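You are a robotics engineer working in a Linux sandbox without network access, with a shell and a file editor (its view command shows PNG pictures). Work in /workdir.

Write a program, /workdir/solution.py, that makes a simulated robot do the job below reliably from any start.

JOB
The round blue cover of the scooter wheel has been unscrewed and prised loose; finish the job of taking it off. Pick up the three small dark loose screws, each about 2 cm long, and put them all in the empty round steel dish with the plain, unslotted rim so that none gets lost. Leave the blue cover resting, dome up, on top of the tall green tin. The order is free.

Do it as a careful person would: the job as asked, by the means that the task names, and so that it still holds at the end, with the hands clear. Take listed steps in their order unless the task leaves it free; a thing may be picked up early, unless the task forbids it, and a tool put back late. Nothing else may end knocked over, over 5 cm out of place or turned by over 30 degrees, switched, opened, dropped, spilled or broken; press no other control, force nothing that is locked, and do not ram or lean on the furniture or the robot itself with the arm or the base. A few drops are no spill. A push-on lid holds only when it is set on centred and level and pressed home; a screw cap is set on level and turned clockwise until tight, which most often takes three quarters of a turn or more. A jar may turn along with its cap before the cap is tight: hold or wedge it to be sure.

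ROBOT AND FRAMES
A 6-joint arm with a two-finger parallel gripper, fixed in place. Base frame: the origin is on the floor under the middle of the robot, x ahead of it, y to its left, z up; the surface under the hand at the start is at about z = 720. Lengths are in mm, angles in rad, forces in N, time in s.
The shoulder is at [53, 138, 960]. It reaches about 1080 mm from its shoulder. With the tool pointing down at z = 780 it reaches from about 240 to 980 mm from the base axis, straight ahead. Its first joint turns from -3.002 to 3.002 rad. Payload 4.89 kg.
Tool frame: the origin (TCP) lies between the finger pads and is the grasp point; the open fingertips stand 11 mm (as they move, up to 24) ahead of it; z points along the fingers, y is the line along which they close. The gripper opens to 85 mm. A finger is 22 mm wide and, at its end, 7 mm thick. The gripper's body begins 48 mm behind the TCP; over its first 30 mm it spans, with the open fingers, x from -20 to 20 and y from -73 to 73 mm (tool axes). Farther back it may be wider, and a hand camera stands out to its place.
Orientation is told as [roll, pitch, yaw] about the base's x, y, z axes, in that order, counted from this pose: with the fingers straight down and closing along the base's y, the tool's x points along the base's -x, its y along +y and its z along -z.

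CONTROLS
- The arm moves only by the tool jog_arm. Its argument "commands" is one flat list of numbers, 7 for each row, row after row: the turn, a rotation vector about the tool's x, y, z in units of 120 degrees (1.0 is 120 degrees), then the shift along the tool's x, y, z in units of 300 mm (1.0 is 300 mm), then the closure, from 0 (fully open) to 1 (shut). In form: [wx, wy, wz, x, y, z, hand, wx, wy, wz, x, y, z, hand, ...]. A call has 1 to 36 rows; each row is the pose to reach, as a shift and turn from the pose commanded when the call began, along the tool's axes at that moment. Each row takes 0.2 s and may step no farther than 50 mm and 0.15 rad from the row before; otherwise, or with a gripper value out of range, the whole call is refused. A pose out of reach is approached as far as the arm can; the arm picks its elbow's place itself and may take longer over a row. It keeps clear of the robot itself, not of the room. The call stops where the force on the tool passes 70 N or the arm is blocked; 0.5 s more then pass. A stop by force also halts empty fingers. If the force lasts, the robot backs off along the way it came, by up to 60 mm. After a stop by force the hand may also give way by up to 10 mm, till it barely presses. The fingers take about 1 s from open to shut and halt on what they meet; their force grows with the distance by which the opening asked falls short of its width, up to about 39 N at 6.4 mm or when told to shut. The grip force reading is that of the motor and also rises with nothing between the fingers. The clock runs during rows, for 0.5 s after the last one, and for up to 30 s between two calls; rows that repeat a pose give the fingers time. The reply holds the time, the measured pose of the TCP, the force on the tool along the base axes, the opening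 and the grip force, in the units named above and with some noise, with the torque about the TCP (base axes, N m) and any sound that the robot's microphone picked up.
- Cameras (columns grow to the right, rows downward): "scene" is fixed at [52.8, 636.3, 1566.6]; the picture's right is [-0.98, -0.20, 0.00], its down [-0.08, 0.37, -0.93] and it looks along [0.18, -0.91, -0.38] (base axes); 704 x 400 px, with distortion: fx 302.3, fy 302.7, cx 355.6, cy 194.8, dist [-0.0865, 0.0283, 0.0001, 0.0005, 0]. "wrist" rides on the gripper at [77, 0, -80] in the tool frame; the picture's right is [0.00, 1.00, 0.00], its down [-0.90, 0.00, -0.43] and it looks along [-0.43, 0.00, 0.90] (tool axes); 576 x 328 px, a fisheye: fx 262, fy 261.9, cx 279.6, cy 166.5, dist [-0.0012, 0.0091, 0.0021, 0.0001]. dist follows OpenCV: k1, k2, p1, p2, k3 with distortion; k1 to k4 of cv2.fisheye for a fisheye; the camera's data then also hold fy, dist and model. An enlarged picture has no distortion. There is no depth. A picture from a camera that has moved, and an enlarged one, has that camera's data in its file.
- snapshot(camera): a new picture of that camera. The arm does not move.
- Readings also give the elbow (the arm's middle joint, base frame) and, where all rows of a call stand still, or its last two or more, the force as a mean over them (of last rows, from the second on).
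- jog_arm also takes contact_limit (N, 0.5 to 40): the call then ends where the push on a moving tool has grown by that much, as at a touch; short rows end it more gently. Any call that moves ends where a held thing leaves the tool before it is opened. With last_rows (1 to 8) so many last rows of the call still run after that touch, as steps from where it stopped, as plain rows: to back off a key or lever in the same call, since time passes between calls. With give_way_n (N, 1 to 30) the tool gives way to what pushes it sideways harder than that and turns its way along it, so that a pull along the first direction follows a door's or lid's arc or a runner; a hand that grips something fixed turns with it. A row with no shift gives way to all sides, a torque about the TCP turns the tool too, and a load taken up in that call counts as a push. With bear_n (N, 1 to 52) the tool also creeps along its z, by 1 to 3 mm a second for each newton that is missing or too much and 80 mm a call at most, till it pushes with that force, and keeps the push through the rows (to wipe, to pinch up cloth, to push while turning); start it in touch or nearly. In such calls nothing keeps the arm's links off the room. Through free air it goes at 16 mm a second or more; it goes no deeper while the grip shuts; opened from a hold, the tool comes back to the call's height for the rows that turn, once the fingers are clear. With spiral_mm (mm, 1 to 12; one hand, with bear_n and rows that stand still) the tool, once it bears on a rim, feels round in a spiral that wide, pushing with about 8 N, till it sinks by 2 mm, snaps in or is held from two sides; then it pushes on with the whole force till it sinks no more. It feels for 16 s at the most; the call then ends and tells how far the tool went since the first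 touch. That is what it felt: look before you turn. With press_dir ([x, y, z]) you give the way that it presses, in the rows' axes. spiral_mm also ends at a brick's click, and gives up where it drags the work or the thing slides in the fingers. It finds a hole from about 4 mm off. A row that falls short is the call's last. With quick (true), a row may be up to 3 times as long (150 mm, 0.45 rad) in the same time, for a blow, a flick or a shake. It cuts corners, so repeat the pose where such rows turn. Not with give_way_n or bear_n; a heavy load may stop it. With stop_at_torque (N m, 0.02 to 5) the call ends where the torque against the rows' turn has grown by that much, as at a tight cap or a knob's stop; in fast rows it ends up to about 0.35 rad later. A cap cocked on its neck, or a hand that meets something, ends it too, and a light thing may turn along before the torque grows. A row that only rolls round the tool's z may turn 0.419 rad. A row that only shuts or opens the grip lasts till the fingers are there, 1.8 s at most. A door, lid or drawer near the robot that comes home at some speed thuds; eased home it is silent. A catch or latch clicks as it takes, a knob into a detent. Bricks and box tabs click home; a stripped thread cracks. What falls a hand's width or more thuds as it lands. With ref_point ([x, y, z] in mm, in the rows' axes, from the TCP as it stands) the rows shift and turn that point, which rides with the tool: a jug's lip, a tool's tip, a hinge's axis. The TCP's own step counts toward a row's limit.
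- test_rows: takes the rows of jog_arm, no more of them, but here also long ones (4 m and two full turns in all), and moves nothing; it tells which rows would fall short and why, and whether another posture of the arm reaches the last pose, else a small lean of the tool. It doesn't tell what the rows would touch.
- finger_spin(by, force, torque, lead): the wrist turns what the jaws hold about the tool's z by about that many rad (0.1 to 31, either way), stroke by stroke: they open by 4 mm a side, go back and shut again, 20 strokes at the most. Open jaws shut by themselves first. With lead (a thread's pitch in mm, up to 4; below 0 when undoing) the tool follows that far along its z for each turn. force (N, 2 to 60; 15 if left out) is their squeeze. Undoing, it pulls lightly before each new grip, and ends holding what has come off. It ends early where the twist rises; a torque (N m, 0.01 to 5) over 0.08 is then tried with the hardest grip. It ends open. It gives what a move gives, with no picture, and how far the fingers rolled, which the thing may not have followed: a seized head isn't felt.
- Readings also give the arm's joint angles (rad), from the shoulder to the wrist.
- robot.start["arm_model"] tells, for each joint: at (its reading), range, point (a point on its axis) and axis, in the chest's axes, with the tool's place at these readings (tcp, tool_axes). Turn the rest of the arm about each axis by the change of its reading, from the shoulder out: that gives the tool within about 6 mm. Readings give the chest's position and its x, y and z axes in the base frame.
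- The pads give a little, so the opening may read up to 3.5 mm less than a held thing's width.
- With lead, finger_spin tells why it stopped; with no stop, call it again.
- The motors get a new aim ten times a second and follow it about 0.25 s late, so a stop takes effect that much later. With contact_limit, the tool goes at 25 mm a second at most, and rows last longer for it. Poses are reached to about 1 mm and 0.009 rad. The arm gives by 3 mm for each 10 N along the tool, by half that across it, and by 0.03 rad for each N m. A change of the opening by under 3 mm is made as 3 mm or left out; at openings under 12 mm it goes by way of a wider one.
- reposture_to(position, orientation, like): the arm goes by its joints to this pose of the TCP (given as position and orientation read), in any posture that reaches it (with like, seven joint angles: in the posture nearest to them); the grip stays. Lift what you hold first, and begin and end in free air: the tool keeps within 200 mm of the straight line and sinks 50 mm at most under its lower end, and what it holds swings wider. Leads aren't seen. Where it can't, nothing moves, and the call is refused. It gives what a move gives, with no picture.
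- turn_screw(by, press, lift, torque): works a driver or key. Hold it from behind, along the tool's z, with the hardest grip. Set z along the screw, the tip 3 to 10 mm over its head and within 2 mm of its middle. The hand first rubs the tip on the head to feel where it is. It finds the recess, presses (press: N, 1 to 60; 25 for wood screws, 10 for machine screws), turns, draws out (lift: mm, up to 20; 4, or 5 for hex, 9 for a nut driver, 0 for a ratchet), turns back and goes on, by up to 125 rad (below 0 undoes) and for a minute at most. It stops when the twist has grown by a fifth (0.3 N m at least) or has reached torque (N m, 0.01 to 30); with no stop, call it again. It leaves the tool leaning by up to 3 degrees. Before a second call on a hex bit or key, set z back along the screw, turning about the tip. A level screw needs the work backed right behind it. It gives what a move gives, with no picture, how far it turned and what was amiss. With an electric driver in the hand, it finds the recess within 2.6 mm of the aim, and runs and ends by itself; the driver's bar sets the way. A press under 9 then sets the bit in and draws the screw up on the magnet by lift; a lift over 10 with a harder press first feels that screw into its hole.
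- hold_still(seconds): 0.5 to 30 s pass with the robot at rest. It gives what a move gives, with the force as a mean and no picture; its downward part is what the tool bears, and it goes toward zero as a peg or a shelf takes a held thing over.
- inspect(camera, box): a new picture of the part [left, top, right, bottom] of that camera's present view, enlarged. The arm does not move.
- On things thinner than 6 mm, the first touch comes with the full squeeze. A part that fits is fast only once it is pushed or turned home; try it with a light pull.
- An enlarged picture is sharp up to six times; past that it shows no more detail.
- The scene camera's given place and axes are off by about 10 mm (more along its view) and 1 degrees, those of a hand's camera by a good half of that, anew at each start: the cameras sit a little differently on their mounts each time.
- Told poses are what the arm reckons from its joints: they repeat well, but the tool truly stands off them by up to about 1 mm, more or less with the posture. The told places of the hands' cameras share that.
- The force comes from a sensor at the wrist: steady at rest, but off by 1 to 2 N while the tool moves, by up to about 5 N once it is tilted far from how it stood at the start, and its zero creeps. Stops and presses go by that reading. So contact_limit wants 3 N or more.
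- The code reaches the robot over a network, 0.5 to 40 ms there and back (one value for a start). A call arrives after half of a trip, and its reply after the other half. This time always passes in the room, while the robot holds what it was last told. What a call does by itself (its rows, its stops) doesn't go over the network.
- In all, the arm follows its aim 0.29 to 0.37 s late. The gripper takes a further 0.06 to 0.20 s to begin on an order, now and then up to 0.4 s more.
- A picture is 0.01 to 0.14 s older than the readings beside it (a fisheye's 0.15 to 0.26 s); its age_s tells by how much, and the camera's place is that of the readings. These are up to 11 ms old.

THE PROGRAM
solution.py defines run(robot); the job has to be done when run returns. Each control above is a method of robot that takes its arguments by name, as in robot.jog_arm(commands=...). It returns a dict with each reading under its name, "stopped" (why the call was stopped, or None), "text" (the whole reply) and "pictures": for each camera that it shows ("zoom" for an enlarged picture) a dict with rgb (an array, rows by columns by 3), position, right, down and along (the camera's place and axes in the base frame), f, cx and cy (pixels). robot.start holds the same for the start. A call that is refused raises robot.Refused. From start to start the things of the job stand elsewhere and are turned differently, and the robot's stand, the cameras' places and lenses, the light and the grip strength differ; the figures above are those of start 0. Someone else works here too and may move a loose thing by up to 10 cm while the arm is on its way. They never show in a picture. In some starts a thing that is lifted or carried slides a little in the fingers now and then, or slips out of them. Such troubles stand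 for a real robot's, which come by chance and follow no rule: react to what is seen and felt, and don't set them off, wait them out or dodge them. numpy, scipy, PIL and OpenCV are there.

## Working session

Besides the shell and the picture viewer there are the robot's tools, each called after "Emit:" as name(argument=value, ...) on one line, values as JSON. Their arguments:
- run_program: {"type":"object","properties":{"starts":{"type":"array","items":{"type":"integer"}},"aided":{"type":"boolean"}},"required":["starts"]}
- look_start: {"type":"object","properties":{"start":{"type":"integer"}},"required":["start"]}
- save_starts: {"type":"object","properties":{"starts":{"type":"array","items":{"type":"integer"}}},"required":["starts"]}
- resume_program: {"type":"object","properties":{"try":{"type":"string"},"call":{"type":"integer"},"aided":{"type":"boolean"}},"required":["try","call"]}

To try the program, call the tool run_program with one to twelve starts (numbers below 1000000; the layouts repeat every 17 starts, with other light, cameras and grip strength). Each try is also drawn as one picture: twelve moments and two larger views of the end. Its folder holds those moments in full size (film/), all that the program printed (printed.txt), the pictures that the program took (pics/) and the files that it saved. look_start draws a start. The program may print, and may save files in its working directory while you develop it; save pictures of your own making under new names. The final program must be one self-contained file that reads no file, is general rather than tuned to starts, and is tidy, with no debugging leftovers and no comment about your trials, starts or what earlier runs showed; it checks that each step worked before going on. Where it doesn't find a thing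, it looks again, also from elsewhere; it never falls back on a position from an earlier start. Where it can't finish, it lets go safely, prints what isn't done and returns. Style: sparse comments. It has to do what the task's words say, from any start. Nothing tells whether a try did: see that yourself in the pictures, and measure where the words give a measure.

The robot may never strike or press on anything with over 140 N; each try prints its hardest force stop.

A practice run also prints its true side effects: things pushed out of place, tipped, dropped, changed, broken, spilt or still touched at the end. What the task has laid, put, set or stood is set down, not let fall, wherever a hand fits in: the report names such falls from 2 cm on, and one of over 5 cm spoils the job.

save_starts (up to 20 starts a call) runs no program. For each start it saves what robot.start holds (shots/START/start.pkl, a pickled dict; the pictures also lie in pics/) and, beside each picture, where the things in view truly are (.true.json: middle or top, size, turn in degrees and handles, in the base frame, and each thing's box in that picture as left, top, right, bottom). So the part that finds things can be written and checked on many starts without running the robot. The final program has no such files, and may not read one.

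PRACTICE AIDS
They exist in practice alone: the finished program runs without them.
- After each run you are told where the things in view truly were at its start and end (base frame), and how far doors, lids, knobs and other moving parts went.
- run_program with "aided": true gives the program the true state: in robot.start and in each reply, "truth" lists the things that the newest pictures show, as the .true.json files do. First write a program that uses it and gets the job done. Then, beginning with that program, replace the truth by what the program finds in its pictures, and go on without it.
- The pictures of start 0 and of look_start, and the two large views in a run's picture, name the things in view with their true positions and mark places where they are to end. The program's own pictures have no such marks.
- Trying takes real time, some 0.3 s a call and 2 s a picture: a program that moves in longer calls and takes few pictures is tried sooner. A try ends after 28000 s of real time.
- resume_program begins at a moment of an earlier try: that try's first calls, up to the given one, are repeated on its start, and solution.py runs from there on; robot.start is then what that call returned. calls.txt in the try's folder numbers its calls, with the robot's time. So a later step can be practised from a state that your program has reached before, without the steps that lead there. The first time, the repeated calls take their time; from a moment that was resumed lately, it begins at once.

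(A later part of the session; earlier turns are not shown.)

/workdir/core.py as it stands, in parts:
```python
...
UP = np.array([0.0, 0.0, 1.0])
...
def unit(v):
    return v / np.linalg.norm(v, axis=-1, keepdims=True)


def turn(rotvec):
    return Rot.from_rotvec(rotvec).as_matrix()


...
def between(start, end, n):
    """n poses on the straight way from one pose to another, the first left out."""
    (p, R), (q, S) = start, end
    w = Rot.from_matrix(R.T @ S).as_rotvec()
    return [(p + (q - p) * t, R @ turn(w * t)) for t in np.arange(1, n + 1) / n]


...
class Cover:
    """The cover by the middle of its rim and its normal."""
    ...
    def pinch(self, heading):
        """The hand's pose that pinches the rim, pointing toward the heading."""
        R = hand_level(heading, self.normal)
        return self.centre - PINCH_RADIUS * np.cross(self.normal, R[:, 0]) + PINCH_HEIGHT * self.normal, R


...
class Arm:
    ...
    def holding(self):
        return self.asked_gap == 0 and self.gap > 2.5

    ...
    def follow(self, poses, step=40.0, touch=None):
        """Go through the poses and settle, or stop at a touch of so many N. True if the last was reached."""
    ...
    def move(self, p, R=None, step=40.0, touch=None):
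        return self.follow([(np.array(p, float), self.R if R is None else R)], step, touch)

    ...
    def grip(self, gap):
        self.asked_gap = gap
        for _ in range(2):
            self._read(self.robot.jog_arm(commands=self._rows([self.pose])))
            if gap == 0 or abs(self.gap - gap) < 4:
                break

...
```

```bash
cd /workdir && cat > exp4.py <<'E'


def note(*a): pass
MODES = [(0.0, 35.0), (0.1, 35.0), (0.0, 15.0), (0.1, 15.0)]
def run(robot):
    arm = Arm.__new__(Arm); arm.robot = robot; arm.asked_gap = 0.0; last = {}
    rd = arm._read
    def read(r): rd(r); last['r'] = r
    arm._read = read; read(robot.start)
    def where():
        d = [x for x in last['r'].get('truth') or [] if x['name'] == 'wheel cover']
        return (np.array(d[0]['centre']) - arm.p) @ arm.R if d else np.full(3, np.nan)
    home = arm.pose; c0 = where(); out = {}
    for k in range(60):
        TILT, STEP = mode = MODES[k % len(MODES)]
        before = where()
        goal = Cover([516, -649, 981.0]).pinch(-0.9)
        lifted = (arm.p + 50 * UP, arm.R)
        p, R = between(lifted, goal, 4)[0]
        tip = lambda R, t: turn(t * TILT * unit(np.cross(R[:, 2], UP))) @ R
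        way = [(arm.p + 8 * UP, arm.R), (lifted[0], tip(arm.R, 1)), (np.r_[p[:2], goal[0][2]], tip(R, 1)), (goal[0], tip(goal[1], 1))]
        ok = arm.follow(way, STEP); a = where()
        if arm.holding(): arm.follow(way[2:0:-1] + [(home[0] + 12 * UP, home[1])], STEP)
        b = where()
        f = lambda d: '.' if abs(d[[0, 2]]).max() < 2 else f'({d[0]:.0f},{d[2]:.0f})'
        out.setdefault(mode, []).append(f'{f(a - before)}{f(b - a)}' + ('' if ok else '!'))
        if not arm.holding(): print('lost', k, last['r']['time'], arm.p, arm.stopped); break
        slide = home[1] @ ((b - c0) * [1, 0, 1])
        arm.move(home[0] - slide, home[1], 8.0)
        arm.grip(14.0)
        if np.linalg.norm(slide) > 2: arm.move(home[0], home[1], 8.0)
        arm.grip(0.0)
    for k, v in out.items(): print(k, ' '.join(v))
E
cat core.py exp4.py > solution.py
```

```text
(no output)
```

Emit:
resume_program(try="025_start100", call=131, aided=true)

```text
start 100: the program ran to its end; ended at 1387 s after 400 calls; force stops 0; side effects: cover is still touched; picture: runs/030_start100/film.png
truly, at the start (base frame, mm): cover screw middle [844.0, 106.0, 860.0], turned -108.0 degrees; steel parts dish middle [555.0, 118.0, 741.0], turned 126.0 degrees; cover screw middle [844.0, 237.0, 860.0], turned 170.0 degrees; cover screw middle [901.0, 90.0, 860.0], turned -175.0 degrees; wheel cover middle [500.0, -240.0, 824.0], turned -90.0 degrees; grease tin middle [516.0, -649.0, 809.0], turned -91.0 degrees; spark plug middle [791.0, 351.0, 926.0], turned -90.0 degrees
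truly, at the end (base frame, mm): cover screw middle [546.0, 146.0, 744.0], turned -93.0 degrees; steel parts dish middle [555.0, 118.0, 741.0], turned 126.0 degrees; wheel cover middle [498.0, -239.0, 826.0], turned -130.0 degrees; grease tin middle [516.0, -649.0, 809.0], turned -91.0 degrees; scooter wheel middle [620.0, -300.0, 767.0], turned -90.0 degrees; screwdriver middle [874.0, -135.0, 865.0], turned 6.0 degrees
(0.0, 35.0) .. .. .. .(-0,2) .. .. .. .(2,16) .(-0,3) .. .. (0,5). .. (-2,12). (1,7).
(0.1, 35.0) .. (7,-1). .. .. .(5,-10) (0,-6). .. .. (-3,-4)(0,-8) .(3,-4) .(1,-4) .. (3,-2)(2,-6) .. ..
(0.0, 15.0) .(1,2) .(1,2) (-2,5)(0,5) .(3,3) (1,6)(2,2) (3,5). .(2,3) (-2,7)(1,4) .(4,2) .. .(2,5) .(3,7) (3,10). .. (1,4).
(0.1, 15.0) (1,-3). .. .(3,-1) (2,-10)(4,-8) (6,-6). (-0,-6). (-0,-3). (3,2). (1,-5)(6,-8) (0,-6)(13,-7) .(4,-7) .. (4,-10). (3,-5). (2,4)(2,-4)
```

```bash
cd /workdir && ls && cat build.sh && wc -l core.py job.py foot.py && cat core.py
```

```text
build.sh
cache
core.py
core_v1.py
core_v3.py
core_v4.py
dev.py
exp1.py
exp2.py
exp3.py
exp4.py
foot.py
foot_drop.py
job.py
job_v1.py
job_v3.py
job_v4.py
lib0.py
mont.py
off.py
pics
pics.py
runs
shots
show.py
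solution.py
start0
summ.py
t1.py
t10.py
t11.py
t12.py
t13.py
t14.py
t15.py
t16.py
t17.py
t18.py
t19.py
t2.py
t20.py
t21.py
t22.py
t23.py
t24.py
t3.py
t4.py
t5.py
t6.py
t7.py
t8.py
t9.py
v
vis.py
cat core.py job.py foot.py > solution.py && python3 -c "import solution"
  808 core.py
  572 job.py
   38 foot.py
 1418 total
"""Put the three cover screws into the steel dish and rest the wheel cover on the green tin."""
import itertools

import cv2
import numpy as np
from scipy import ndimage, optimize
from scipy.spatial import cKDTree
from scipy.spatial.transform import Rotation as Rot

UP = np.array([0.0, 0.0, 1.0])
DOWN = np.diag([-1.0, 1.0, -1.0])
FULL_GAP = 85.0
BENCH_HEIGHT = 720.0
SCREW_COUNT = 3
SURE_SCORE, LIKELY_SCORE = 0.58, 0.47
HOVER = 55.0

# Round things as (radius, height) profiles, in mm.
DISH = ((75.0, 42.0), (63.5, 14.0))
COVER = ((134.5, 0.0), (133.5, 2.0), (64.0, 17.3), (40.0, 20.0), (5.0, 21.5))
TIN = ((74.7, 0.0), (74.7, 178.0))
HEAD = ((5.9, 15.8), (6.0, 17.4), (5.2, 18.8), (3.0, 19.9))
SHANK = ((2.6, 0.0), (2.9, 0.7), (2.9, 15.8))
WHEEL = ((0, 88), (30, 79), (67, 67), (79, 53), (117, 53), (125, 75), (132, 88), (155, 92), (172, 94), (187, 91),
         (198, 85), (210, 71), (217, 47), (208, 18))
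WHEEL_RADIUS, WHEEL_HEIGHT = 217.0, 94.0

# The cover is pinched at this radius and height, with the fingers sloped like its flange.
PINCH_RADIUS, PINCH_HEIGHT, FLANGE_SLOPE = 112.0, 3.8, 0.07
PINCH_GAP, RELEASE_GAP, RIM_APPROACH = 20.0, 32.0, 64.0
SEAT_DEPTH = 7.0
# High enough for a cover that sags in the fingers to clear the tin.
CARRY_HEIGHT = 90.0

# Viewpoints over the bench: TCP, then yaw, pitch and roll of the hand.
SURVEY = (
    ((620, 0, 1100), (1.1, 0.0, 0.0)),
    ((620, 0, 1100), (0.0, 0.3, 0.0)),
    ((620, 0, 1100), (-1.1, 0.0, 0.0)),
    ((600, -250, 1100), (-0.3, 0.1, -0.4)),
    ((520, -560, 1110), (-0.5, 0.0, 0.0)),
    ((560, -280, 1110), (0.0, 0.0, 0.0)),
    ((720, -120, 1080), (0.0, -0.2, 0.35)),
    ((740, 130, 1100), (0.0, -0.2, -0.3)),
    ((780, 30, 1060), (0.0, -0.25, 0.0)),
)
# Stands for close views: the swing round the place and the hand's lean.
FRONT_STANDS = ((-0.7, 0.15), (0.7, 0.15))
TOP_STANDS = ((1.4, 0.0), (0.0, -0.35), (-1.4, 0.0))
WORK_LOW, WORK_HIGH = (380.0, -950.0), (1130.0, 450.0)
TURNING_PLACES = ((520, -50, 1120), (560, -200, 1150))
SIDE_POSTURE = (-0.4, 0.4, 0.0, 2.3, 1.2, -2.0, 1.5)


class Trouble(Exception):
    """A step did not work."""


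# ---------------------------------------------------------------- geometry

def unit(v):
    return v / np.linalg.norm(v, axis=-1, keepdims=True)


def turn(rotvec):
    return Rot.from_rotvec(rotvec).as_matrix()


def toward(heading):
    return np.array([np.cos(heading), np.sin(heading), 0.0])


def outward(point):
    return toward(np.arctan2(point[1], point[0]))


def apart(a, b):
    return float(np.hypot(a[0] - b[0], a[1] - b[1]))


def ranges(points, centre):
    return np.hypot(points[..., 0] - centre[0], points[..., 1] - centre[1])


def hand_down(yaw=0.0, lean=0.0, way=UP):
    """Fingers down, turned by yaw, their tips then leaned toward a level direction."""
    return turn(lean * np.cross(way, UP)) @ turn(yaw * UP) @ DOWN


def hand_level(heading, normal=UP):
    """Fingers toward the heading, sloped to pinch the flange of a cover with this normal."""
    inward = unit(np.cross(toward(heading - np.pi / 2), -normal))
    z = inward * np.cos(FLANGE_SLOPE) + normal * np.sin(FLANGE_SLOPE)
    x = unit(np.cross(z, normal))
    return np.column_stack([x, np.cross(z, x), z])


def frame_on(axis):
    a = unit(np.cross(axis, np.eye(3)[np.argmin(abs(axis))]))
    return a, np.cross(axis, a)


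def solid(profile, base, axis=UP, n=48):
    """Points on a body of revolution."""
    a, b = frame_on(axis)
    t = np.arange(n) * 2 * np.pi / n
    ring = np.cos(t)[:, None] * a + np.sin(t)[:, None] * b
    return np.concatenate([base + r * ring + h * axis for r, h in profile])


def densely(profile, step):
    """The profile with points about a step apart."""
    corners = np.array(profile, float)
    return np.vstack([np.linspace(a, b, int(np.linalg.norm(b - a) / step) + 2) for a, b in zip(corners, corners[1:])])


def plane_grid(low, high, step, z=0.0):
    x, y = np.meshgrid(np.arange(low[0], high[0], step), np.arange(low[1], high[1], step), indexing='ij')
    return np.stack([x, y, np.full_like(x, z)], -1)


def finger_reach(gap):
    """How far the fingertips stand ahead of the TCP at this opening."""
    return 24.0 - 13.0 * (max(gap, 0.0) / FULL_GAP) ** 2.5


def fingertips(gap):
    """Corners of the fingertips in the tool frame."""
    return np.array(list(itertools.product((-11, 11), (-gap / 2 - 7, gap / 2 + 7), [finger_reach(gap)])))


def hand_spheres(gap):
    """The gripper, camera and wrist as rows of (x, y, z, radius) in the tool frame."""
    half, tip = gap / 2, finger_reach(gap)
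    finger = [(x, half + 3.5 + (z > 20) * 2, tip - z, 4 + (z > 20) * 2) for x in (-7.5, 0, 7.5) for z in (4, 12, 22, 32)]
    finger += [(0, half + 12, tip - 47, 14), (0, half + 18, tip - 66, 18), (0, half / 2 + 28, -68, 22)]
    body = [(0, 0, z, 43) for z in range(-95, -300, -35)] + [(77, 0, -86, 26), (50, 0, -105, 25)]
    return np.array(finger + [(x, -y, z, r) for x, y, z, r in finger] + body, float)


def between(start, end, n):
    """n poses on the straight way from one pose to another, the first left out."""
    (p, R), (q, S) = start, end
    w = Rot.from_matrix(R.T @ S).as_rotvec()
    return [(p + (q - p) * t, R @ turn(w * t)) for t in np.arange(1, n + 1) / n]


# ---------------------------------------------------------------- pictures

class View:
    """A picture of the hand camera with its projection, corrected for the mount's error."""

    def __init__(self, pic, tcp, tool, gap, mount):
        self.pic, self.tcp, self.tool, self.gap = pic, tcp, tool, gap
        self.rgb = np.ascontiguousarray(pic['rgb'])
        self.h, self.w = self.rgb.shape[:2]
        self.f = np.array([pic['f'], pic.get('fy', pic['f'])], float)
        self.c = np.array([pic['cx'], pic['cy']], float) - 0.5
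        self.fisheye = pic.get('model') == 'fisheye'
        self.k = np.array(pic.get('dist', np.zeros(4)), float)
        self.set_mount(mount)
        self.clear = self._clear_pixels()

    def set_mount(self, mount):
        told = np.column_stack([self.pic['right'], self.pic['down'], self.pic['along']])
        self.axes = turn(self.tool @ mount[3:]) @ told
        self.pos = self.pic['position'] + self.tool @ mount[:3]

    def _clear_pixels(self):
        """Mask of what is neither gripper nor the lens's dark border."""
        mask = np.ones((self.h, self.w), np.uint8)
        half, tip = self.gap / 2, finger_reach(self.gap)
        boxes = (((-13, 13), (half - 1.5, half + 10), (tip - 42, tip + 2)),
                 ((-14, 14), (half - 1.5, half + 17), (tip - 50, tip - 22)),
                 ((-20, 20), (half - 6, half + 31), (tip - 70, tip - 46)),
                 ((-20, 20), (0, 70), (-75, -50)))
        for side, box in itertools.product((-1, 1), boxes):
            grid = np.array(list(itertools.product(*[np.linspace(*span, 4) for span in box])))
            uv = self.project(self.tcp + grid * [1, side, 1] @ self.tool.T)
            cv2.fillConvexPoly(mask, cv2.convexHull(np.int32(np.clip(uv, -2e4, 2e4))), 0)
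        if self.fisheye:
            v, u = np.mgrid[:self.h, :self.w]
            mask[np.hypot(u - self.c[0], v - self.c[1]) > 0.485 * self.w] = 0
        mask[[0, -1]] = mask[:, [0, -1]] = 0
        return mask

    def _radius(self, t):
        k, t2 = self.k, t * t
        return t * (1 + t2 * (k[0] + t2 * (k[1] + t2 * (k[2] + t2 * k[3]))))

    def project(self, points):
        d = (points - self.pos) @ self.axes
        if self.fisheye:
            r = np.hypot(d[..., 0], d[..., 1]) + 1e-9
            scale = self._radius(np.minimum(np.arctan2(r, d[..., 2]), 1.7)) / r
        else:
            scale = 1 / np.maximum(d[..., 2], 1e-3)
        return d[..., :2] * scale[..., None] * self.f + self.c

    def local_rays(self, uv):
        m = (uv - self.c) / self.f
        if not self.fisheye:
            return unit(np.concatenate([m, np.ones_like(m[..., :1])], -1))
        r = np.linalg.norm(m, axis=-1, keepdims=True) + 1e-9
        t = r.copy()
        for _ in range(5):
            t += r - self._radius(t)
        return np.concatenate([m / r * np.sin(t), np.cos(t)], -1)

    def shows(self, point):
        return bool(sample(self.clear, self.project(point)[None, None])[0, 0])


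def sample(image, uv):
    uv = np.float32(uv)
    return cv2.remap(image, uv[..., 0], uv[..., 1], cv2.INTER_LINEAR)


def smooth(image, sigma):
    return cv2.GaussianBlur(np.float32(image), (0, 0), sigma)


def square(n):
    return np.ones((n, n), np.uint8)


def edge_field(image, blur, soft):
    """Edges as doubled-angle vectors whose length saturates at 1, whatever the lighting."""
    log = smooth(np.log(image + 10.0), blur)
    gx, gy = (cv2.Sobel(log, cv2.CV_32F, *d, scale=0.125) for d in ((1, 0), (0, 1)))
    gx, gy = (np.dstack([g.mean(-1), 3 * (g[..., 0] - g[..., 2])]) for g in (gx, gy))
    energy = (gx * gx + gy * gy).sum(-1) + soft ** 2
    return np.dstack([(gx * gx - gy * gy).sum(-1) / energy, 2 * (gx * gy).sum(-1) / energy])


# ---------------------------------------------------------------- the room

def meet(a, da, b, db):
    """Nearest approach of ray pairs: point, angular miss, both ranges, sine of the parallax."""
    n, d = np.cross(da, db), b - a
    s = np.linalg.norm(n, axis=1) + 1e-9
    ta, tb = np.sum(np.cross(d, db) * n, 1) / s ** 2, np.sum(np.cross(d, da) * n, 1) / s ** 2
    return a + da * ta[:, None], np.sum(d * n, 1) / s / (np.hypot(ta, tb) + 1e-9), ta, tb, s


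def calibrate(views):
    """The error of the camera's mount and a cloud of points, from features shared by the views."""
    sift = cv2.SIFT_create(2000, contrastThreshold=0.02, enable_precise_upscale=True)
    features = []
    for view in views:
        big = cv2.resize(view.rgb, None, fx=2, fy=2, interpolation=cv2.INTER_CUBIC)
        grey = cv2.createCLAHE(2.0, (8, 5)).apply(cv2.cvtColor(big, cv2.COLOR_RGB2GRAY))
        keys, desc = sift.detectAndCompute(grey, cv2.resize(view.clear, None, fx=2, fy=2))
        if len(keys) > 20:
            uv = np.array([k.pt for k in keys]) / 2 - 0.25
            features.append((view, view.local_rays(uv), np.sqrt(desc / desc.sum(1, keepdims=True))))
    pairs = []
    for (a, ra, da), (b, rb, db) in itertools.combinations(features, 2):
        likeness = da @ db.T
        second, first = (1 - np.partition(likeness, -2, axis=1)[:, -2:]).T
        unique = first < 0.64 * second
        ra, rb = ra[unique], rb[likeness.argmax(1)[unique]]
        _, miss, ta, tb, s = meet(a.pos, ra @ a.axes.T, b.pos, rb @ b.axes.T)
        ok = (abs(miss) < 0.06) & (np.minimum(ta, tb) > 150) & (np.maximum(ta, tb) < 800) & (s > 0.1)
        pairs.append((a, ra[ok], b, rb[ok]))
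    if sum(len(pair[1]) for pair in pairs) < 200:
        raise Trouble('the pictures share too few features')
    scale = np.array([1, 1, 1, 0.002, 0.002, 0.002])

    def triangulate(x):
        for view in views:
            view.set_mount(x * scale)
        met = [meet(a.pos, ra @ a.axes.T, b.pos, rb @ b.axes.T) for a, ra, b, rb in pairs]
        return np.concatenate([m[0] for m in met]), 1000 * np.concatenate([m[1] for m in met])

    x = np.zeros(6)
    for spread in (12, 4, 1.5):
        x = optimize.least_squares(lambda x: triangulate(x)[1], x, loss='cauchy', f_scale=spread).x
    points, miss = triangulate(x)
    points = points[abs(miss) < 3]
    return x * scale, points[cKDTree(points).query(points, 4)[0][:, -1] < 22]


def likeness_at(views, grid, heights):
    """For each height, how alike the views look at the places of the grid."""
    images = [np.dstack([smooth(np.log(view.rgb + 12.0), 1.0), np.float32(view.clear)]) for view in views]
    likeness = []
    for height in heights:
        level = grid + height * UP
        total = squares = weight = weights = 0.0
        for view, image in zip(views, images):
            flat = sample(image, view.project(level))
            w = (flat[..., 3] > 0.99) * np.float32(np.clip(unit(view.pos - level)[..., 2] - 0.35, 0, 1))
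            detail = flat[..., :3] - smooth(flat[..., :3], 2.3)
            detail *= (w / np.sqrt(smooth((detail ** 2).sum(-1), 1.4) + 2e-4))[..., None]
            total, squares = total + detail, squares + (detail ** 2).sum(-1)
            weight, weights = weight + w, weights + w * w
        likeness.append(smooth(((total ** 2).sum(-1) - squares) / (weight ** 2 - weights + 0.3), 1.8))
    return np.array(likeness)


def find_surfaces(views, wheel):
    """Points on top of things, and points on the largest level surface well above the bench."""
    grid, heights = plane_grid(WORK_LOW, WORK_HIGH, 4.5), wheel[2] + np.arange(0, 290, 6.5)
    likeness = likeness_at(views, grid, heights)
    best, sure = likeness.argmax(0), likeness.max(0) > 0.3
    tops = (grid + heights[best][..., None] * UP)[sure]
    raised = sure & (heights[best] > wheel[2] + 60) & (ranges(grid, wheel) > WHEEL_RADIUS + 55)
    index = np.argmax(np.bincount(best[raised], minlength=1))
    parts = ndimage.label(ndimage.binary_opening(raised & (abs(best - index) <= 1), square(3)))[0]
    board = (parts > 0) & (np.bincount(parts.ravel())[parts] > 150)
    if not board.any():
        raise Trouble('the raised board is not in sight')
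    steps = np.linspace(-6, 6, 7)
    sharpness = likeness_at(views, grid, heights[index] + steps)[:, board & (best == index)].mean(1)
    a, b, _ = np.polyfit(steps, sharpness, 2)
    return tops, fill_board(views, grid[board] + (heights[index] + np.clip(-b / (2 * a), -6, 6)) * UP)


def fill_board(views, patches):
    """Points all over the board that the patches lie on, out to the edge where its light top ends."""
    low, high = patches.min(0), patches.max(0)
    y = np.arange(low[1], high[1] + 4, 4.5)
    slants = np.arange(-0.12, 0.12, 0.006)[:, None] * (y - y.mean())
    x = (low[0] + np.arange(-60.0, 30.0)[:, None, None] + slants).reshape(-1, len(y))
    edges, contrast = np.stack(np.broadcast_arrays(x, y, low[2]), -1), 0.0
    for view in views:
        log = np.log(view.rgb.mean(-1, dtype=np.float32) + 10)
        inner, outer = (view.project(edges + (d, 0, 0)) for d in (2.5, -2.5))
        contrast += (np.tanh(4 * (sample(log, inner) - sample(log, outer))) * sample(view.clear, inner)).sum(1)
    return np.concatenate([edges[contrast.argmax()] + (d, 0, 0) for d in np.arange(0, high[0] - low[0], 4.5)])


def commonest_level(z):
    counts, edges = np.histogram(z, np.arange(z.min() - 5, z.max() + 6))
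    level = edges[ndimage.gaussian_filter1d(counts * 1.0, 1.5).argmax()]
< truncated lines 397-574 >
...mal=UP):
        self.centre, self.normal = np.array(centre, float), unit(normal)
        self.tilt = float(np.arccos(min(self.normal[2], 1.0)))

    def silhouette(self):
        return solid(COVER, self.centre, self.normal)

    def points(self):
        return solid(densely(COVER, 10.0), self.centre, self.normal, 90)

    def pinch(self, heading):
        """The hand's pose that pinches the rim, pointing toward the heading."""
        R = hand_level(heading, self.normal)
        return self.centre - PINCH_RADIUS * np.cross(self.normal, R[:, 0]) + PINCH_HEIGHT * self.normal, R


def find_cover(views, height, expected=None):
    """The cover, looked for at about that height and round an expected middle, or None."""
    def cover(x):
        return Cover(x[:3], np.r_[x[3:], 100.0])

    x = find_by_outline(views, 'blue', lambda x: cover(x).silhouette(), height, lambda point: np.r_[point, 0, 0],
                        None if expected is None else np.r_[expected, 0, 0])
    return None if x is None else cover(x)


def fit_held_cover(view, cover):
    """The cover, tipped about the fingers as the view shows it."""
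    def tipped(angles):
        swing = turn(np.r_[angles, 0] / 100)
        return Cover(view.tcp + swing @ (cover.centre - view.tcp), swing @ cover.normal)

    patches = [p for p in outlines(view, 'blue') if np.median(abs(outline_error(*p, cover.silhouette()))) < 25]
    return tipped(fit_outlines(patches, lambda angles: tipped(angles).silhouette(), np.zeros(2), (6, 1.2), 0.3))


def find_tin(views, table, expected=None):
    """The foot of the upright green tin, or None."""
    xy = find_by_outline(views, 'green', lambda xy: solid(TIN, np.r_[xy, table]), table + TIN[1][1] / 2,
                         lambda point: point[:2], None if expected is None else expected[:2])
    return None if xy is None else np.r_[xy, table]


# ---------------------------------------------------------------- the screws

class Screw:
    """A screw on a level surface, by its axis from tip to head: standing on either end, or lying."""

    def __init__(self, xy, level, axis, score=0.0):
        self.level, self.axis, self.score = level, axis, score
        self.standing = abs(axis[2]) > 0.9
        self.centre = np.array([xy[0], xy[1], level + (10.0 if self.standing else 4.6)])
        self.heading = np.arctan2(axis[1], axis[0])

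    def points(self, part=HEAD + SHANK, n=8):
        return solid(part, self.centre - 10 * self.axis, self.axis, n)

    def grasp(self, R):
        """For the hand turned so: the TCP, the opening, and how far the pads overlap the screw's higher end."""
        end = self.centre + 7 * np.sign(self.axis[2]) * self.axis
        across = (self.points() - end) @ R[:, 1]
        middle, gap = end + R[:, 1] * (across.min() + across.max()) / 2, np.ptp(across) + 16
        lowest = (np.vstack([fingertips(12.0), fingertips(gap)]) @ R.T)[:, 2].min()
        z = self.level + (5.0 if self.standing else 0.7) - lowest
        x = np.linspace(-9, 9, 19)
        depth = (middle[2] - z - R[2, 0] * x) / R[2, 2]
        bite = np.minimum(finger_reach(12.0) - depth, 11 - abs(x))
        i = np.argmax(np.minimum(bite, 8) - 0.05 * abs(x))
        return middle - R[:, 0] * x[i] - R[:, 2] * depth[i], float(gap), bite[i]

    def outline(self, view):
        """Pixels along the silhouette, and its normals there."""
        hulls = [cv2.convexHull(np.float32(view.project(self.points(part, 20))))[:, 0] for part in (HEAD, SHANK)]
        points, normals = [], []
        for hull, other, count in zip(hulls, hulls[::-1], (30, 32)):
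            side = np.roll(hull, -1, 0) - hull
            length = np.linalg.norm(side, axis=1)
            ends = np.cumsum(length)
            at = (np.arange(count) + 0.5) / count * ends[-1]
            i = np.searchsorted(ends, at)
            p = hull[i] + side[i] * (1 - (ends[i] - at) / length[i])[:, None]
            edge = np.roll(other, -1, 0) - other
            outside = ((p[:, None] - other) * edge[:, ::-1] * [1, -1]).sum(-1).max(1) > 0
            points.append(p[outside])
            normals.append(unit(side[i][outside] @ [[0, -1], [1, 0]]))
        return np.concatenate(points), np.concatenate(normals)


def fit_screw(views, xy, level, reach=6.0):
    """The screw within reach of xy whose silhouette lies best on the edges in the views."""
    spot, half = np.array([xy[0], xy[1], level + 8.0]), 96
    v, u = np.mgrid[-half:half, -half:half]
    patches = []
    for view in views:
        if view.shows(spot) and np.linalg.norm(spot - view.pos) < 560:
            uv = view.project(spot)
            zoom = 3 / np.linalg.norm(view.project(spot + view.axes[:, 0]) - uv)
            where = np.dstack([u, v]) / zoom + uv
            patch = sample(smooth(view.rgb, max(0.3, 0.4 / zoom)), where)
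            log, seen = np.log(patch.mean(-1) + 10), sample(view.clear, where)[..., None]
            fields = [np.dstack([edge_field(patch, s, 0.05 / s), smooth(log, s)]) * seen for s in (2.2, 1.0)]
            patches.append((view, uv, zoom, fields))

    def best_near(xy, axis, reach, step, fine):
        screw = Screw(xy, level, axis)
        shifts = plane_grid((-reach, -reach), (reach + step / 2,) * 2, step).reshape(-1, 3)
        scores = np.zeros(len(shifts))
        for view, uv, zoom, fields in patches:
            points, normals = screw.outline(view)
            moved = view.project(screw.centre + shifts) - view.project(screw.centre)
            at = (points - uv + moved[:, None]) * zoom + half
            edge, outer, inner = (sample(fields[fine], at + d * normals) for d in (0, 4, -4))
            nx, ny = normals.T
            aligned = edge[..., 0] * (nx * nx - ny * ny) + edge[..., 1] * 2 * nx * ny
            scores += np.mean(0.7 * aligned + 0.3 * np.tanh(4 * (outer - inner)[..., 2]), 1) / len(patches)
        return Screw(screw.centre + shifts[scores.argmax()], level, axis, float(scores.max()))

    def best(screws):
        return max(screws, key=lambda screw: screw.score)

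    def lying(heading):
        return unit(toward(heading) + 0.192 * UP)

    rough = best(best_near(xy, lying(heading), reach, 0.75, 0) for heading in np.arange(24) * np.pi / 12)
    starts = [(rough.centre, lying(rough.heading + d)) for d in np.linspace(-0.15, 0.15, 5)]
    starts += [(best_near(xy, axis, reach, 0.75, 0).centre, axis) for axis in (UP, -UP)]
    return best(best_near(centre, axis, 1.0, 0.2, 1) for centre, axis in starts)


def dark_spots(views, level, low, high):
    """Places on a level where the views agree on a screw-sized dark patch, those that stand alone first."""
    ring = np.int32(np.round([16 * toward(a)[:2] for a in np.arange(12) * np.pi / 6]))
    maps = []
    for height in (5.0, 15.0):
        grid = plane_grid(np.subtract(low, 20), np.add(high, 20), 1.0, level + height)
        total = count = 0.0
        for view in views:
            uv = view.project(grid)
            log = smooth(np.log(sample(view.rgb, uv)[..., :2].mean(-1) + 10), 2.0)
            around = np.sort([np.roll(log, shift, (0, 1)) for shift in ring], 0)
            darker = np.array([around[:6].mean(0), around[4:10].mean(0)]) - log
            seen = cv2.erode(sample(view.clear, uv), square(15)) * (np.linalg.norm(grid - view.pos, axis=-1) < 560)
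            total, count = total + seen * np.minimum(darker, 0.9), count + seen
        maps.append(total / np.maximum(count, min(2, len(views))))
    spots = []
    for darkness in np.max(maps, 0):
        blob = smooth(darkness, 2.0)
        peaks = np.argwhere(((blob > 0.1) & (blob == cv2.dilate(blob, square(13))))[20:-20, 20:-20]) + 20
        places = grid[tuple(peaks[np.argsort(-blob[tuple(peaks.T)])].T)][:, :2]
        spots += [xy for xy in places if not spots or ranges(np.array(spots), xy).min() > 8]
    return spots


def find_screws(views, level, low, high, wanted, least, reach=6.0):
    """Screws on a level that score at least so much, at places that wanted() accepts, best first."""
    spots = [xy for xy in dark_spots(views, level, low, high) if wanted(xy)][:24]
    screws = []
    for screw in sorted((fit_screw(views, xy, level, reach) for xy in spots), key=lambda s: -s.score):
        if screw.score > least and all(apart(screw.centre, other.centre) > 13 for other in screws):
            screws.append(screw)
    note('screws', level, [(s.centre[:2], s.score) for s in screws])
    return screws


def clutter_round(screw, views):
    """Points on what lies next to the screw: where no view shows the bare surface."""
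    grid = plane_grid(screw.centre - 54, screw.centre + 54, 3.0, screw.level)
    ring = abs(ranges(grid, screw.centre) - 22) < 7
    layers = np.array([grid + height * UP for height in (0, 6, 13, 20)])
    shown, bare = np.zeros((2, *layers.shape[:3]), bool)
    for view in views:
        log = smooth(np.log(view.rgb + 12.0), 3.0)
        colour, seen = (np.array([sample(image, view.project(at)) for at in layers]) for image in (log, view.clear))
        off = colour - np.median(colour[0][ring], 0)
        shown |= seen > 0
        bare |= (seen > 0) & (abs(off).max(-1) + np.ptp(off, axis=-1) < 0.4)
    points = layers[1:][np.logical_and.accumulate(shown & ~bare)[1:]]
    return points[ranges(points, screw.centre) > 14]


# ---------------------------------------------------------------- the arm

class Arm:
    def __init__(self, robot):
        self.robot = robot
        self.mount = np.zeros(6)
        self.asked_gap = FULL_GAP
        self._read(robot.start)
        self.view = View(robot.start['pictures']['wrist'], self.p, self.R, self.gap, self.mount)
        model = robot.start['arm_model']
        chest, axes = np.array(robot.start['chest position']), np.array(robot.start['chest axes'])
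        self.zero = np.array(model['at'])
        self.lowest, self.highest = np.array(model['range']).T
        self.joints = np.flatnonzero(self.highest > self.lowest)
        self.pivots, self.axes = np.array(model['point']) @ axes + chest, np.array(model['axis']) @ axes
        self.tip = np.array(model['tcp']) @ axes + chest, (np.array(model['tool_axes']) @ axes).T

    def _read(self, reply):
        self.p = np.array(reply['position'], float)
        self.R = Rot.from_euler('xyz', reply['orientation']).as_matrix() @ DOWN
        self.q = np.array(reply['joint angles'], float)
        self.gap = reply['finger_gap']
        self.stopped = reply['stopped']
        self.force = np.array(reply['ft_force'])  # note(

    @property
    def pose(self):
        return self.p, self.R

    def holding(self):
        return self.asked_gap == 0 and self.gap > 2.5

    def solve(self, p, R, seed=None, margin=0.08):
        """Joint angles for a pose, near the seed and that far from the joints' ends, or None."""
        q = np.array(self.q if seed is None else seed, float)
        low, high = self.lowest + margin, self.highest - margin
        low[3] = max(low[3], 0.3)
        for _ in range(40):
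            turned, shift, pivots, axes = np.eye(3), np.zeros(3), [], []
            steps = turn(self.axes * (q - self.zero)[:, None])
            for i in self.joints:
                pivots.append(turned @ self.pivots[i] + shift)
                axes.append(turned @ self.axes[i])
                turned = turned @ steps[i]
                shift = pivots[-1] - turned @ self.pivots[i]
            tcp = turned @ self.tip[0] + shift
            error = np.r_[p - tcp, 300 * Rot.from_matrix(R @ (turned @ self.tip[1]).T).as_rotvec()]
            if np.linalg.norm(error) < 0.5:
                return q
            J = np.vstack([np.cross(axes, tcp - np.array(pivots)).T, 300 * np.array(axes).T])
            step = np.linalg.solve(J.T @ J + 50 * np.eye(len(self.joints)), J.T @ error)
            q[self.joints] = np.clip((q[self.joints] + step * min(1, 0.4 / abs(step).max())), low[self.joints], high[self.joints])
        return None

    def _rows(self, poses):
        closure = 1 - self.asked_gap / FULL_GAP
        return [float(v) for p, R in poses for v in
                (*Rot.from_matrix(self.R.T @ R).as_rotvec() / np.radians(120), *self.R.T @ (p - self.p) / 300, closure)]

    def follow(self, poses, step=40.0, touch=None):
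        """Go through the poses and settle, or stop at a touch of so many N. True if the last was reached."""
        way = []
        for (p, R), (q, S) in zip([self.pose] + poses, poses):
            angle = Rot.from_matrix(R.T @ S).magnitude()
            way += between((p, R), (q, S), int(max(np.linalg.norm(q - p) / step, angle / (0.003 * max(step, 15)))) + 1)
        way += poses[-1:] * 2
        extra = {} if touch is None else {'contact_limit': touch}
        for first in range(0, len(way), 36):
            part = way[first:first + 36]
            self._read(self.robot.jog_arm(commands=self._rows(part), **extra))
            if self.stopped or np.linalg.norm(self.p - part[-1][0]) > 8:
                note('short', poses[-1][0], self.p, self.stopped[:75] if self.stopped else None, self.force)
                return False
        return True

    def move(self, p, R=None, step=40.0, touch=None):
        return self.follow([(np.array(p, float), self.R if R is None else R)], step, touch)

    def can_pass(self, *poses):
        """Whether the arm can go through these poses without meeting itself or a joint's end."""
        way = [pose for a, b in zip((self.pose,) + poses, poses) for pose in between(a, b, 8)]
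        try:
            return 'short' not in self.robot.test_rows(commands=self._rows(way))['text']
        except self.robot.Refused:
            return False

    def reposture(self, p, R, q):
        angles = Rot.from_matrix(R @ DOWN).as_euler('xyz')
        try:
            self._read(self.robot.reposture_to(position=p.tolist(), orientation=angles.tolist(), like=q.tolist()))
        except self.robot.Refused as refusal:
            note('refused', refusal)
            return False
        return np.linalg.norm(self.p - p) < 8

    def grip(self, gap):
        self.asked_gap = gap
        for _ in range(2):
            self._read(self.robot.jog_arm(commands=self._rows([self.pose])))
            if gap == 0 or abs(self.gap - gap) < 4:
                break

    def look(self):
        picture = self.robot.snapshot(camera='wrist')['pictures']['wrist']
        self.view = View(picture, self.p, self.R, self.gap, self.mount)
        return self.view

    def zoom(self, point, radius):
        """An enlarged view of a ball round the point."""
        view = self.view
        local = view.tcp + view.tool @ self.R.T @ (point - self.p)
        half = int(np.clip(view.f[0] * radius / np.linalg.norm(local - view.pos), 30, view.h // 2 - 1))
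        u, v = np.int32(np.clip(view.project(local), half, np.array([view.w, view.h]) - half)).tolist()
        picture = self.robot.inspect(camera='wrist', box=[u - half, v - half, u + half, v + half])['pictures']['zoom']
        return View(picture, self.p, self.R, self.gap, self.mount)
```

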